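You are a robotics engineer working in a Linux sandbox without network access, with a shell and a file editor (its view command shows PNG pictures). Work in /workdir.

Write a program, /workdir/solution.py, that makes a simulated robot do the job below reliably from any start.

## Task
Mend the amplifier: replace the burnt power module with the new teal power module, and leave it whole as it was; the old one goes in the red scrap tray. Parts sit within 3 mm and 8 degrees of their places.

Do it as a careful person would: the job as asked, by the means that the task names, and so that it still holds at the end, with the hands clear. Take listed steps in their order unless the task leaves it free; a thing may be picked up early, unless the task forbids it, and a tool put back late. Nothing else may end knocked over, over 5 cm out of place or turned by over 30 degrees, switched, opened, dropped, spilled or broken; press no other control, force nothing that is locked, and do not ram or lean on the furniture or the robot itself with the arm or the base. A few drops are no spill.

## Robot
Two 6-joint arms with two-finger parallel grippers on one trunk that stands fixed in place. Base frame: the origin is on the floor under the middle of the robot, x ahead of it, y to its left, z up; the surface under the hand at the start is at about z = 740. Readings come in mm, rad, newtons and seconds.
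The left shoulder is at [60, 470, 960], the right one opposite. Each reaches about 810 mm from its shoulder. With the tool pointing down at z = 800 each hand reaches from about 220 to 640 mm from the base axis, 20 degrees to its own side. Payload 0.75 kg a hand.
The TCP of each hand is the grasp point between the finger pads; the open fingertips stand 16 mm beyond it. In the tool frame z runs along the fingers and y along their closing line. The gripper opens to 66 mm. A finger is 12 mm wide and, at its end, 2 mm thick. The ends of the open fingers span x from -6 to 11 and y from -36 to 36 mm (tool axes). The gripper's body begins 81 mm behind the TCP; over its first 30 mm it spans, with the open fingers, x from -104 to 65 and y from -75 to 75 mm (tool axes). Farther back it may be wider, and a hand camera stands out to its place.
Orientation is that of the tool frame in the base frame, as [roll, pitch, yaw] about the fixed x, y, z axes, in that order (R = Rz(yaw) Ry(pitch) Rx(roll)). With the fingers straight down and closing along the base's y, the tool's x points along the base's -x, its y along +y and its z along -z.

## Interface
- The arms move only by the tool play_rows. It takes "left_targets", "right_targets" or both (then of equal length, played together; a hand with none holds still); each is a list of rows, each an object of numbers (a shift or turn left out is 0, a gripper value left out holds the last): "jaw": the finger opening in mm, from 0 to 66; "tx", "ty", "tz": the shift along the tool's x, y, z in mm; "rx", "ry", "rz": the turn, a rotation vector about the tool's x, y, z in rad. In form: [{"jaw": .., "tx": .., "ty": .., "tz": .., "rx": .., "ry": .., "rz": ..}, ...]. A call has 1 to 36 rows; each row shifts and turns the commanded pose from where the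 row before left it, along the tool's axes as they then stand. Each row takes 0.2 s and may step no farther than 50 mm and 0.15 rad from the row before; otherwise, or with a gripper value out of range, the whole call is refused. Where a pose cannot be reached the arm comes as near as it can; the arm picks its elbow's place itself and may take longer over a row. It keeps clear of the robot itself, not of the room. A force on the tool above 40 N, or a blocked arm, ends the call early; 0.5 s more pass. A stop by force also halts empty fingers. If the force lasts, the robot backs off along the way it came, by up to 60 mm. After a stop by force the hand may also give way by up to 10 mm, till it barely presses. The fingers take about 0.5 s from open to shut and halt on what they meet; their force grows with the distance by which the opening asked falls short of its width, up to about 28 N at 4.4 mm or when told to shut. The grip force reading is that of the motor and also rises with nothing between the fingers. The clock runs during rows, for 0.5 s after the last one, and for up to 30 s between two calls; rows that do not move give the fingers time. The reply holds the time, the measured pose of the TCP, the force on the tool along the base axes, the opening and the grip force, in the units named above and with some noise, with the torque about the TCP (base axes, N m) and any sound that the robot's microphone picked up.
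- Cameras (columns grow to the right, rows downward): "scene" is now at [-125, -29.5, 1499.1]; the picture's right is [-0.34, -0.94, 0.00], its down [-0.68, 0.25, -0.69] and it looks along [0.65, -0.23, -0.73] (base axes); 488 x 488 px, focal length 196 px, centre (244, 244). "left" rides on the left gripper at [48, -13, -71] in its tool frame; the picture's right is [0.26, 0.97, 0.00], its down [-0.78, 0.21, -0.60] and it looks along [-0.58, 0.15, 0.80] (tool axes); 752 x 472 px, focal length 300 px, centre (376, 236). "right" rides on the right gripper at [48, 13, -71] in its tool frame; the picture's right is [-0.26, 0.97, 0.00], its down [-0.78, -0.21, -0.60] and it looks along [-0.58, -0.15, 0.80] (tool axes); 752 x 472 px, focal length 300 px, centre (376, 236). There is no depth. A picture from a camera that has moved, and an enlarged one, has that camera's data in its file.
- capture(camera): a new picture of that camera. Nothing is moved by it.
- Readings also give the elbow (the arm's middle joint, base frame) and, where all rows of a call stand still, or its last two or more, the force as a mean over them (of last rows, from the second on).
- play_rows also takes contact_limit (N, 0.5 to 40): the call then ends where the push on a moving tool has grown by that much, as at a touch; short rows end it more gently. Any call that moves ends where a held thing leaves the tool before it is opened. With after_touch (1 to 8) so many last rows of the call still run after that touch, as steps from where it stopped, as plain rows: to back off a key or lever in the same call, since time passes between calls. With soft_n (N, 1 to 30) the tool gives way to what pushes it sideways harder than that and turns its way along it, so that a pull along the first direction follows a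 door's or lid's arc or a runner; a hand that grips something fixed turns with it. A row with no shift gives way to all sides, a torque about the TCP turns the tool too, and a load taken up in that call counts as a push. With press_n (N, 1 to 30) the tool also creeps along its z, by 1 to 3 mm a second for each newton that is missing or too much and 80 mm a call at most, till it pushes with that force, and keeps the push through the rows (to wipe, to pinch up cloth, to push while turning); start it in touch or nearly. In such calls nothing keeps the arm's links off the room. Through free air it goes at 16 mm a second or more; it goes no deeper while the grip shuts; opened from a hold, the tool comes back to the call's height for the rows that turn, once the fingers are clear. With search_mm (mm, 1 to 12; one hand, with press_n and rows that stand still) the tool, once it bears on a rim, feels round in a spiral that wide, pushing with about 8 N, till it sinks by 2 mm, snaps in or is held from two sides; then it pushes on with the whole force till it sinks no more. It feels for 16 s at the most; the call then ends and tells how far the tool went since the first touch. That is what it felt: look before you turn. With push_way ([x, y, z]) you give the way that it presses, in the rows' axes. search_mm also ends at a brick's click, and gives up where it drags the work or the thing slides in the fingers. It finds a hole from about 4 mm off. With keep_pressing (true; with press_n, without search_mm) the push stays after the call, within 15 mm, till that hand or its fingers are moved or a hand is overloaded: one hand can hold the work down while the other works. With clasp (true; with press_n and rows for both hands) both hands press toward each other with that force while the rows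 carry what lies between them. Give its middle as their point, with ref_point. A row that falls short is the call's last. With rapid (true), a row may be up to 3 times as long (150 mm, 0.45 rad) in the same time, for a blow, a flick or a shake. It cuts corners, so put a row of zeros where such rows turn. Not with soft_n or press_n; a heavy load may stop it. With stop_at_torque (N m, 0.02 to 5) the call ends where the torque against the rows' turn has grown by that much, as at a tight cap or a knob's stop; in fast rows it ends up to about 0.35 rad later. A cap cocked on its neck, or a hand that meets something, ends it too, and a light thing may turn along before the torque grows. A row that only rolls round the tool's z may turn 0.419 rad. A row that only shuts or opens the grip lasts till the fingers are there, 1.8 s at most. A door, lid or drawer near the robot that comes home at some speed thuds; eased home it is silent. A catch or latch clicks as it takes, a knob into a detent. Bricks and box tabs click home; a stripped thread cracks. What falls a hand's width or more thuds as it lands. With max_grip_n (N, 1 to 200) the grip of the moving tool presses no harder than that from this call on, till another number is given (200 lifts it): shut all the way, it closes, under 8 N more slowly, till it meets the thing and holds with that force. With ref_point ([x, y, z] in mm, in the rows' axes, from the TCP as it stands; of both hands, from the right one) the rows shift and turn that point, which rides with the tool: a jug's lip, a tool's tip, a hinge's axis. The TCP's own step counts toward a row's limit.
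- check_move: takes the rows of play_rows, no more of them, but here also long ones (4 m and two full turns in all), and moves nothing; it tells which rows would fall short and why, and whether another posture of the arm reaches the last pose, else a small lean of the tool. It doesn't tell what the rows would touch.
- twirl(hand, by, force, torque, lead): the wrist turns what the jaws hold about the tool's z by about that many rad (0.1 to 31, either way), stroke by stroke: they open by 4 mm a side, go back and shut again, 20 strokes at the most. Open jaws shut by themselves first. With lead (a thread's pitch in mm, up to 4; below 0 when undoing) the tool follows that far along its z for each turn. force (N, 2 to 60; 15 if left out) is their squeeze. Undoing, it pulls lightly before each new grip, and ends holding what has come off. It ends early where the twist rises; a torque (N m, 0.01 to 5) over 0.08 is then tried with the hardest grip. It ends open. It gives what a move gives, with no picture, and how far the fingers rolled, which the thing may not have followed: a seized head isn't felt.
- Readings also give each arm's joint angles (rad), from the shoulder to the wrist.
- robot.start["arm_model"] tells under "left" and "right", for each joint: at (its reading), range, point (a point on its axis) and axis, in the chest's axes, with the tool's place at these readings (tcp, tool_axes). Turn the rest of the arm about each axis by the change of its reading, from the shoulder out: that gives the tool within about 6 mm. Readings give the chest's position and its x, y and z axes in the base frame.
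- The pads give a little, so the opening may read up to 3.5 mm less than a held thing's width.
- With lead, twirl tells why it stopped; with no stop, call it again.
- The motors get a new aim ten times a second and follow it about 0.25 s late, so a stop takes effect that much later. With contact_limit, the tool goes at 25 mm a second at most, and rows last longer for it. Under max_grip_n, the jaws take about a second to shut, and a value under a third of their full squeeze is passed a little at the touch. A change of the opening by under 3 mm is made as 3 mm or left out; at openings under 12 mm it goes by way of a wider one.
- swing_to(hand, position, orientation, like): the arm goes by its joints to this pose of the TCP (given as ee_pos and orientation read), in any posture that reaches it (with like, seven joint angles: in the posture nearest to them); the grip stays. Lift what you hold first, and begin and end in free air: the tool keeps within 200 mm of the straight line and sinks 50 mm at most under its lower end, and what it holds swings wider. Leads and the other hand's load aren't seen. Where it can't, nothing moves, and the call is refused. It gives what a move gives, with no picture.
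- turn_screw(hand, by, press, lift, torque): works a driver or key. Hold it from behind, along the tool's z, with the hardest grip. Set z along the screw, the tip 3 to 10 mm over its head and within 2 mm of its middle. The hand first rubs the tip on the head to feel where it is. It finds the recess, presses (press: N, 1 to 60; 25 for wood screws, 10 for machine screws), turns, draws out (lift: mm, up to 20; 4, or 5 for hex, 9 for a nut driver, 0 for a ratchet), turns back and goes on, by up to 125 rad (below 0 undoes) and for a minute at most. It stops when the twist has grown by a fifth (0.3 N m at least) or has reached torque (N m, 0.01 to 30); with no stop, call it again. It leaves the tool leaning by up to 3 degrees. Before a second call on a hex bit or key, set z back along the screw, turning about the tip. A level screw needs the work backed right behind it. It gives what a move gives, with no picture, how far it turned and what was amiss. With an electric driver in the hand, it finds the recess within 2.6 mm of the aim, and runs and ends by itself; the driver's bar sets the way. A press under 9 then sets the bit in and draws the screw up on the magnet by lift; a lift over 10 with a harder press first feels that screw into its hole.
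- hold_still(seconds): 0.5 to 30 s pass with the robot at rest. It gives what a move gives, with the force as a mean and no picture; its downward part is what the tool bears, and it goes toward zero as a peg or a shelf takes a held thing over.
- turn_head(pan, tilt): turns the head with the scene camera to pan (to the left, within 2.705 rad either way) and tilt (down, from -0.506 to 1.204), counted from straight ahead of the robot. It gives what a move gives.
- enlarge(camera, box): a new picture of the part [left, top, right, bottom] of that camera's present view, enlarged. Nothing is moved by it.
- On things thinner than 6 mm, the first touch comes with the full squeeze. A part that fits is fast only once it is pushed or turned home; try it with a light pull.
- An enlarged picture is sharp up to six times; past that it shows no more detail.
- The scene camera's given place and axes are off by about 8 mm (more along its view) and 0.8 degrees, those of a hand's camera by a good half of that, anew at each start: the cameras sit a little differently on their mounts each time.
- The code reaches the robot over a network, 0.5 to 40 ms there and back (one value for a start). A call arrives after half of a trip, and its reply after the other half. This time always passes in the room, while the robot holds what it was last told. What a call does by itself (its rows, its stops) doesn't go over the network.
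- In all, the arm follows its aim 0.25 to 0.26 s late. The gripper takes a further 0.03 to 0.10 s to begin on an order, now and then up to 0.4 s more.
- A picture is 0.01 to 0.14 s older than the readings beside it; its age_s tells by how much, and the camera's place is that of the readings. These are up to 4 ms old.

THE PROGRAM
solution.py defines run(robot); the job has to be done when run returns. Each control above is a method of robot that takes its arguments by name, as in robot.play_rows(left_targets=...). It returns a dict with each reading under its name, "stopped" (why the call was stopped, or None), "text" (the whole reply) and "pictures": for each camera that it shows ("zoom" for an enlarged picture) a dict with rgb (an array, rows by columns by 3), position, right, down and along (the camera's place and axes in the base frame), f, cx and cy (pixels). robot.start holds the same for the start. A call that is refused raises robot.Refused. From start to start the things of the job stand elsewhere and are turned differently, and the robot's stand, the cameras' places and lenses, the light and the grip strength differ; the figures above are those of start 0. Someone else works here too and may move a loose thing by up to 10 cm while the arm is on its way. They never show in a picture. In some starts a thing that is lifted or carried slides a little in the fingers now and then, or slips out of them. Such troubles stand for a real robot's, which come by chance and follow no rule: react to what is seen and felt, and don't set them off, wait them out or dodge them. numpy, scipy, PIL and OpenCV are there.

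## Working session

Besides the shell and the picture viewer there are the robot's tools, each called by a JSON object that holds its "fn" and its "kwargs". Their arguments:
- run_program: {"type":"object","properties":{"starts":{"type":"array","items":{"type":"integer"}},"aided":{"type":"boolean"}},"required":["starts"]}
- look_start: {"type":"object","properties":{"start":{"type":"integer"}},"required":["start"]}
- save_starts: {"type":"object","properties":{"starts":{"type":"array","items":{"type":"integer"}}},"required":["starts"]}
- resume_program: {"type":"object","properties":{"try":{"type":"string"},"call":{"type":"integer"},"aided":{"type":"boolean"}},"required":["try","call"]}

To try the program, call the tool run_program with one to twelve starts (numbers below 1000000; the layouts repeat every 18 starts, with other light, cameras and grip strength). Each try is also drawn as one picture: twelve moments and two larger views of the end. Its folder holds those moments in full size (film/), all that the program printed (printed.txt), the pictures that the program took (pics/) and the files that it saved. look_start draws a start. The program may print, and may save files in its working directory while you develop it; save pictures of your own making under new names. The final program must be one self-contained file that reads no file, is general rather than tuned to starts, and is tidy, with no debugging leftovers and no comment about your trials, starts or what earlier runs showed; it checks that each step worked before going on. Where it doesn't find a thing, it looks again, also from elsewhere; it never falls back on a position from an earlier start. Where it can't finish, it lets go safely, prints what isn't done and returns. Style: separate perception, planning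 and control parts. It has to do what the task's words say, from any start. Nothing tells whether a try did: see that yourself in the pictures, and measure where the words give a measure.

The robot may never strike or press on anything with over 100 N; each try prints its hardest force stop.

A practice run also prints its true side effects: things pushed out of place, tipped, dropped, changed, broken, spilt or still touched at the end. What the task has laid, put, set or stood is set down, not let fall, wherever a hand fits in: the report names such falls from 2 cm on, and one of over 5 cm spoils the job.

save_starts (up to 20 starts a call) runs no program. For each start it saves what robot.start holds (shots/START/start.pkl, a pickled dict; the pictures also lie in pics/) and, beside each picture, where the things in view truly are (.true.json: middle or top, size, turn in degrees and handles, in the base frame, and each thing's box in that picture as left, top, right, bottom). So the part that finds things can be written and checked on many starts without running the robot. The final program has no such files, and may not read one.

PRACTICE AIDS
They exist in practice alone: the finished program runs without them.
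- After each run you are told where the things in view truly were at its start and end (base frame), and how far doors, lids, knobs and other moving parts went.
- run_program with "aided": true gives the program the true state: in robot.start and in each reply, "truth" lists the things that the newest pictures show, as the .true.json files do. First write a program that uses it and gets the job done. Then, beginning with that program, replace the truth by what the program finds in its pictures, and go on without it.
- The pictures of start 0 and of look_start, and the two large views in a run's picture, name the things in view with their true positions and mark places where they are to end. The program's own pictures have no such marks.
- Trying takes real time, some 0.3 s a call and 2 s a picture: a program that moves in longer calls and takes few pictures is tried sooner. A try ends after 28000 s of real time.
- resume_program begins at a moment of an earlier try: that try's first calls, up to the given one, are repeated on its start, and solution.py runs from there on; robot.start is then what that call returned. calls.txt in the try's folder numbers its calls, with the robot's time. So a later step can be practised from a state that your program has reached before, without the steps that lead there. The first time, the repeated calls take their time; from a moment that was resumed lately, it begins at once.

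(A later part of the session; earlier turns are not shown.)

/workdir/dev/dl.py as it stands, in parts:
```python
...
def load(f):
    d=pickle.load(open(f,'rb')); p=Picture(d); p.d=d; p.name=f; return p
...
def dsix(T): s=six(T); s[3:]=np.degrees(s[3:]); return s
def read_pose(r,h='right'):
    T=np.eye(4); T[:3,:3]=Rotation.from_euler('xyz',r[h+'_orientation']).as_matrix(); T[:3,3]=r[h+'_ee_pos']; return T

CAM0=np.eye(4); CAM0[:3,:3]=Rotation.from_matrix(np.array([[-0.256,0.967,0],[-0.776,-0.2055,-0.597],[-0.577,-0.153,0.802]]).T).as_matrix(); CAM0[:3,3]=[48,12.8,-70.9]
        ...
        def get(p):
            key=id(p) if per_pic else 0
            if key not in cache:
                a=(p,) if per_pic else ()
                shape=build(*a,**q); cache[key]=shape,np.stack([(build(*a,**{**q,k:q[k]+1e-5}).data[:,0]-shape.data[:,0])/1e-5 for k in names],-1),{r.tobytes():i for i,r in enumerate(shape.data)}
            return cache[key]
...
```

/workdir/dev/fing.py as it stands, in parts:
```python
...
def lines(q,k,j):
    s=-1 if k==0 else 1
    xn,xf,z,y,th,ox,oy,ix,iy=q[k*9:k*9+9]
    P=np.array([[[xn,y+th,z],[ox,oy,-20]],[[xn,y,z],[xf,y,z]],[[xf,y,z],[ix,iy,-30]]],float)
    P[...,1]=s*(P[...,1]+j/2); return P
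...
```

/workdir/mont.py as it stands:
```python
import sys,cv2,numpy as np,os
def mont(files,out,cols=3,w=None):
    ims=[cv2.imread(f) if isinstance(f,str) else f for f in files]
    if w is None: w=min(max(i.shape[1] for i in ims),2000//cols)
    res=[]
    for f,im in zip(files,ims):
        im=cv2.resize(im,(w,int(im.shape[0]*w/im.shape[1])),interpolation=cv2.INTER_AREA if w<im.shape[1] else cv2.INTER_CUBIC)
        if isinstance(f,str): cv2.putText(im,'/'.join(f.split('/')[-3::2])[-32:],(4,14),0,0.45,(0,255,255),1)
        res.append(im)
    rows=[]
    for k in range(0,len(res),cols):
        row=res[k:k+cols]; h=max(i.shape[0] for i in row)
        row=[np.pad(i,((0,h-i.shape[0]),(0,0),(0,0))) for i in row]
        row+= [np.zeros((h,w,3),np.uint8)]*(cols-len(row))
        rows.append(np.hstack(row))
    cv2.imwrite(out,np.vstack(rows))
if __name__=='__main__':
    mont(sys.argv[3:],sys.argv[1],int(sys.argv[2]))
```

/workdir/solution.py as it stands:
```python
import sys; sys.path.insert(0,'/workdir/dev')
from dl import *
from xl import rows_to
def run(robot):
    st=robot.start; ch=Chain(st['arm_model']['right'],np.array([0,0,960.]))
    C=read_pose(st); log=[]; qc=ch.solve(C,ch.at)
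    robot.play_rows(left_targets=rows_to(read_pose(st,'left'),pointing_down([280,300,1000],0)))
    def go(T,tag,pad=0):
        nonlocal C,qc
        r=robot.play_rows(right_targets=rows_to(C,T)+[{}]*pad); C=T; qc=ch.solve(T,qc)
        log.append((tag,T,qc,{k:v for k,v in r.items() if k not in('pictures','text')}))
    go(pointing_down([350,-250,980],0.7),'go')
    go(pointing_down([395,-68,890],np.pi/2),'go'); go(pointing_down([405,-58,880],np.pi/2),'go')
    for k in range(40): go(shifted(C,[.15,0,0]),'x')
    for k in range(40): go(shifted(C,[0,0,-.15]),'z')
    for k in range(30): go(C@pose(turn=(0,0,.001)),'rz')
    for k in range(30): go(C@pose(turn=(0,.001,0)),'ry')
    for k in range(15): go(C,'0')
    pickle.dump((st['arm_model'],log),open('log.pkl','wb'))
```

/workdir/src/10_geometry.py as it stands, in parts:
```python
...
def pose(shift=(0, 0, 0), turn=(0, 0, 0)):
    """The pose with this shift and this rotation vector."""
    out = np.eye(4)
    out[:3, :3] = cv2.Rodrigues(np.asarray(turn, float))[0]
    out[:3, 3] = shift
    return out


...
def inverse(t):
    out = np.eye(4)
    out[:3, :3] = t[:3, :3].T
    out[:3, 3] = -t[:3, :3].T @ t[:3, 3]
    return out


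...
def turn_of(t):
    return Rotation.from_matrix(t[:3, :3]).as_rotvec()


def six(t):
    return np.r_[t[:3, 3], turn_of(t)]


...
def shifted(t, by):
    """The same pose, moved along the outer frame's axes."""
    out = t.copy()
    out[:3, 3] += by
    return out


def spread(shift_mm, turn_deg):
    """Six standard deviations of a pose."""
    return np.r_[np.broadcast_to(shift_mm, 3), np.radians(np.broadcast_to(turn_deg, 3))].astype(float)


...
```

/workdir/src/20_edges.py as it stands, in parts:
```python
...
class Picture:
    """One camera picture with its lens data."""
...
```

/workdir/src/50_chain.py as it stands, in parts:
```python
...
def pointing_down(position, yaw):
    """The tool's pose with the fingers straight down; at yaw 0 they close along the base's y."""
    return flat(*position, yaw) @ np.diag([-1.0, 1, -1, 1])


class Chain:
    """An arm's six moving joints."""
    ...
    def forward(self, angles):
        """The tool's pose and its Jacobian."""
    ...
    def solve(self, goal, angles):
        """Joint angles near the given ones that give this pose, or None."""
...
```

View /workdir/tmp/m.png

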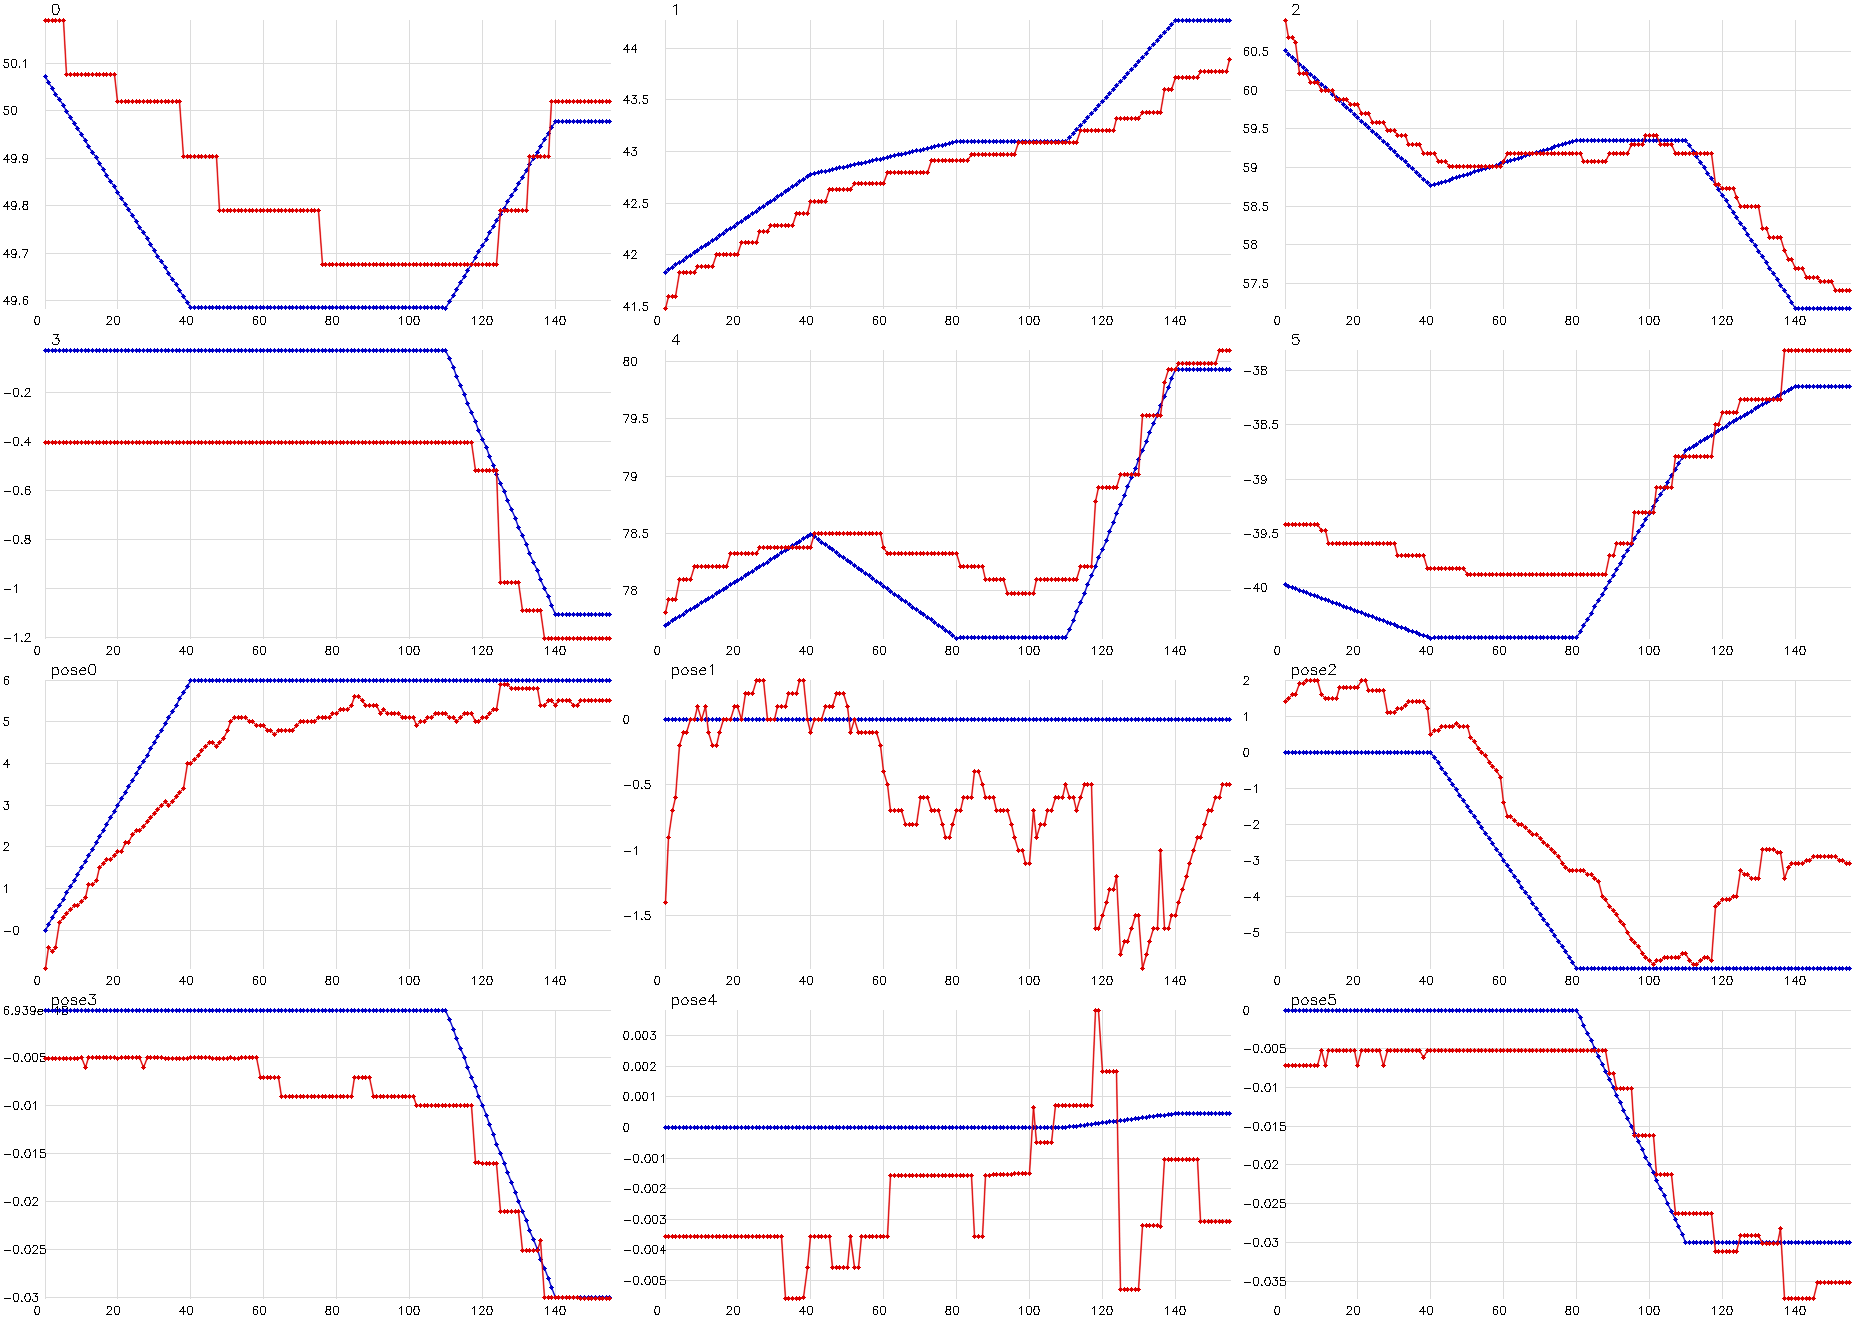

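```bash
cd /workdir; python3 - <<'E'
import sys; sys.path.insert(0,'dev')
from dl import *
for k in range(0,18,2):
    s=pickle.load(open(f'shots/{k}/start.pkl','rb'))
    p=Picture(s['pictures']['right']); print(k,p.f,p.centre,dsix(inverse(CAM0)@inverse(read_pose(s))@p.pose))
print(s['pictures']['right'].keys(), s['pictures']['right']['position'], s['pictures']['right']['along'])
E
cat > src/60_arm.py <<'E'
# ---------------------------------------------------------------------------
# Control: one arm
# ---------------------------------------------------------------------------

SHOULDER = 1
SLACK = np.radians([0.08, 0, 0.15, 0.08, 0.1, 0.1])          # how far a moving joint trails its aim
SHOULDER_LAG = {1: np.radians([0.75, 0.25]), -1: np.radians([-0.9, -2.2])}   # likewise, near and far
NEAR_AND_FAR = (290, 560)
STIFFNESS = np.array([100, 130, 200, 40, 40, 15]) * 1e3      # N mm / rad
FINE = spread((0.35, 0.35, 1.5), (0.5, 0.5, 0.25))           # how near a hand has to get to its goal
FAIR = spread((1.5, 1.5, 3), 1.0)


class Trouble(Exception):
    """A step did not work."""


class Arm:
    """Moves a hand along straight lines. The joints are soft and stick, so each is aimed beyond
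    its goal by the lag that it has shown when moving that way."""

    def __init__(self, robot, side):
        self.robot, self.side = robot, side
        self.chain = Chain(robot.start["arm_model"][side], np.round(robot.start["chest position"]))
        self.offsets = np.zeros(6)      # true joint angles less the read ones
        self.way = np.ones(6)
        self.trim = {1: np.zeros(6), -1: np.zeros(6)}
        self.sounds = []
        self._note(robot.start)
        self.aim = self.angles.copy()

    def _note(self, reply):
        def reading(name):
            return np.array(reply[f"{self.side}_{name}"], float)

        self.read_pose = pose(reading("ee_pos"), Rotation.from_euler("xyz", reading("orientation")).as_rotvec())
        self.angles = reading("joint angles")[self.chain.moving]
        self.angles = self.angles_at(self.read_pose)
        self.opening, self.force = float(reading("gripper_width")), reading("contact_force")
        self.stopped = reply["stopped"]
        if reply.get("heard"):
            self.sounds.append(str(reply["heard"]))

    def angles_at(self, read_pose):
        angles = self.chain.solve(read_pose, self.angles)
        return self.angles if angles is None else angles

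    @property
    def tool(self):
        return self.chain.forward(self.angles + self.offsets)[0]

    def _usual_lag(self, angles):
        reach = np.linalg.norm((self.chain.forward(angles)[0][:3, 3] - self.chain.points[SHOULDER])[:2])
        lag = SLACK * self.way
        lag[SHOULDER] = np.interp(reach, NEAR_AND_FAR, SHOULDER_LAG[self.way[SHOULDER]])
        return lag

    def _aim_for(self, angles, before):
        change = angles - before
        self.way = np.where(np.abs(change) > 5e-4, np.sign(change), self.way)
        return angles + self._usual_lag(angles) + self.trim[self.way[SHOULDER]]

    def _learn(self):
        seen = np.clip(self.aim - self.angles - self._usual_lag(self.angles), -0.04, 0.04)
        change = seen - self.trim[self.way[SHOULDER]]
        self.trim[self.way[SHOULDER]] = seen
        self.trim[-self.way[SHOULDER]] += np.where(np.arange(6) == SHOULDER, 0, change)

    def _send(self, aims, rest=0):
        """Play these joint aims, one a row."""
        rows, here = [], self.chain.forward(self.aim)[0]
        for aim in aims:
            there = self.chain.forward(aim)[0]
            size = six(inverse(here) @ there)
            parts = int(max(np.linalg.norm(size[:3]) / 48, np.linalg.norm(size[3:]) / 0.145)) + 1
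            for step in between(here, there, parts):
                rows.append(dict(zip(("tx", "ty", "tz", "rx", "ry", "rz"), six(inverse(here) @ step).tolist())))
                here = step
        rows += [{}] * rest
        for first in range(0, len(rows), 36):
            self._note(self.robot.play_rows(**{f"{self.side}_targets": rows[first:first + 36]}))
            if self.stopped:
                self.aim = self.angles + self._usual_lag(self.angles)
                raise Trouble(self.stopped)
        self.aim = aims[-1]

    def anchor(self):
        """Make the commanded pose a known one; the hand has to be in free air."""
        goal = self.chain.forward(self.aim)[0]
        like = np.zeros(7)
        like[self.chain.moving] = self.aim
        self._note(self.robot.swing_to(
            hand=self.side, position=goal[:3, 3].tolist(), like=like.tolist(),
            orientation=Rotation.from_matrix(goal[:3, :3]).as_euler("xyz").tolist()))

    def glide(self, *goals, pace=30, free=True):
        """Go through these poses along straight lines, by `pace` mm a row."""
        aims, here, angles = [], self.tool, self.angles
        for goal in goals:
            size = gap(goal, here)
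            count = int(max(np.linalg.norm(size[:3]), np.linalg.norm(size[3:]) * 250) / pace) + 1
            for step in between(here, goal, count):
                ahead = self.chain.solve(step, angles + self.offsets)
                if ahead is None:
                    raise Trouble("a pose is out of the arm's reach")
                aims.append(self._aim_for(ahead - self.offsets, angles))
                angles = ahead - self.offsets
            here = goal
        self._send(aims, rest=1)
        if free:
            self._learn()

    def nudge(self, goal, within=FINE, free=True):
        """One small correction, which spares the shoulder a change of direction where it can."""
        tool, jacobian = self.chain.forward(self.angles + self.offsets)
        miss, jacobian = gap(goal, tool) / within, jacobian / within[:, None]
        change = np.linalg.solve(jacobian, miss)
        if change[SHOULDER] * self.way[SHOULDER] < 0:
            jacobian[:, SHOULDER] = 0
            without = np.linalg.lstsq(jacobian, miss, rcond=None)[0]
            if np.abs(miss - jacobian @ without).max() < 0.8:
                change = without
        self._send([self._aim_for(self.angles + change, self.angles)], rest=1)
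        if free:
            self._learn()

    def settle(self, goal, within=FINE, tries=8):
        """Correct till the hand is at the goal; tells whether it got there."""
        for _ in range(tries):
            if self.is_at(goal, within):
                return True
            self.nudge(goal, within)
        return self.is_at(goal, within)

    def is_at(self, goal, within):
        return bool(np.all(np.abs(gap(goal, self.tool)) < within))

    def jaws(self, opening):
        self._note(self.robot.play_rows(**{f"{self.side}_targets": [{"jaw": float(opening)}]}))
E
cat >> src/10_geometry.py <<'E'
def between(start, end, count):
    """Evenly spaced poses on the straight way from one pose to another, the last one included."""
    turn = turn_of(inverse(start) @ end)
    return [shifted(start @ pose(turn=turn * k / count), (end - start)[:3, 3] * k / count) for k in range(1, count + 1)]


E
cat > dev/e4.py <<'E'
import sys; sys.path.insert(0,'/workdir/dev')
from dl import *
def run(robot):
    out=open('log.txt','w')
    L=Arm(robot,'left'); L.glide(pointing_down([280,300,1000],0))
    a=Arm(robot,'right'); a.anchor()
    def show(tag,T): g=gap(T,a.tool); g[3:]=np.degrees(g[3:]); print(tag,g,a.way,np.degrees(a.trim[a.way[1]]),a.force,file=out)
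    show('anchor',a.chain.forward(a.aim)[0])
    rng=np.random.default_rng(1)
    a.glide(pointing_down([350,-250,980],0.7))
    for P in ([350,-450,860],[355,-58,880],[440,-58,880]):
        T=pointing_down(P,np.pi/2); a.glide(shifted(T,[0,0,30]),T); show('GLIDE',T)
        for rep in range(4):
            for k in range(8):
                if a.is_at(T,FINE): break
                a.nudge(T); show('  n',T)
            if rep<3:
                T=shifted(T@pose(turn=(0,0,rng.normal()*.01)),rng.normal(size=3)*[1.5,1.5,0]); show('NEW',T)
        for k in range(4):
            T=shifted(T,[0,0,-5]); a.nudge(T); show('down',T)
        T=shifted(T,[0,0,30]); a.glide(T,pace=8); show('up',T)
    out.close()
E
cp dev/e4.py solution.py
```

```text
0 300.3 [376. 236.] [ 0.2  -0.94 -0.79  0.08  0.01  0.05]
2 300.3 [376. 236.] [-0.15  0.68  0.53  0.09  0.05 -0.04]
4 300.3 [376. 236.] [-0.31 -0.83 -0.41  0.01 -0.04  0.05]
6 300.3 [376. 236.] [-1.36  0.47  0.46 -0.04 -0.02  0.07]
8 300.3 [376. 236.] [ 0.85  0.15  0.06  0.13 -0.04 -0.02]
10 300.3 [376. 236.] [-0.11  0.79  0.74 -0.07  0.02 -0.01]
12 300.3 [376. 236.] [-0.57  0.41  0.36 -0.09  0.   -0.11]
14 300.3 [376. 236.] [-0.68  0.39  0.76  0.02 -0.03 -0.01]
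16 300.3 [376. 236.] [ 0.14 -1.5  -0.97  0.    0.08  0.  ]
dict_keys(['position', 'right', 'down', 'along', 'f', 'cx', 'cy', 'age_s', 'rgb']) [ 381.4 -324.5 1090.3] [ 0.57 -0.15 -0.81]
```

{"fn": "run_program", "kwargs": {"starts": [4,16], "aided": true}}

```text
start 4: the program ran to its end; ended at 67 s after 61 calls; force stops 0; side effects: none; picture: runs/010_start4/film.png
truly, at the start (base frame, mm): teal power module middle [288.0, -157.0, 750.0], turned 135.0 degrees; amplifier lid middle [405.0, -30.0, 810.0], turned -90.0 degrees; red scrap tray top [475.0, -300.0, 744.0], turned -90.0 degrees; amplifier middle [399.0, -30.0, 770.0], turned -90.0 degrees; module carrier middle [335.0, -245.0, 746.0], turned -90.0 degrees; red scrap tray middle [475.0, -300.0, 753.0], turned -90.0 degrees; leaflet middle [685.0, -87.0, 873.0], turned -94.0 degrees
truly, at the end (base frame, mm): teal power module middle [288.0, -157.0, 750.0], turned 135.0 degrees; amplifier lid middle [405.0, -30.0, 810.0], turned -90.0 degrees; red scrap tray top [475.0, -300.0, 744.0], turned -90.0 degrees; amplifier middle [399.0, -30.0, 770.0], turned -90.0 degrees; leaflet middle [685.0, -87.0, 873.0], turned -94.0 degrees; module carrier middle [335.0, -245.0, 746.0], turned -90.0 degrees; red scrap tray middle [475.0, -300.0, 753.0], turned -90.0 degrees

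start 16: the program ran to its end; ended at 103 s after 98 calls; force stops 0; side effects: none; picture: runs/010_start16/film.png
truly, at the start (base frame, mm): teal power module middle [456.0, -140.0, 750.0], turned -131.0 degrees; amplifier lid middle [355.0, -30.0, 810.0], turned -90.0 degrees; red scrap tray top [425.0, -300.0, 744.0], turned -90.0 degrees; red scrap tray middle [425.0, -300.0, 753.0], turned -90.0 degrees; amplifier middle [349.0, -30.0, 770.0], turned -90.0 degrees; module carrier middle [285.0, -245.0, 746.0], turned -90.0 degrees; leaflet middle [665.0, -119.0, 873.0], turned -102.0 degrees
truly, at the end (base frame, mm): teal power module middle [456.0, -140.0, 750.0], turned -131.0 degrees; amplifier lid middle [355.0, -30.0, 810.0], turned -90.0 degrees; red scrap tray top [425.0, -300.0, 744.0], turned -90.0 degrees; amplifier middle [349.0, -30.0, 770.0], turned -90.0 degrees; leaflet middle [665.0, -119.0, 873.0], turned -102.0 degrees; red scrap tray middle [425.0, -300.0, 753.0], turned -90.0 degrees; module carrier middle [285.0, -245.0, 746.0], turned -90.0 degrees
```

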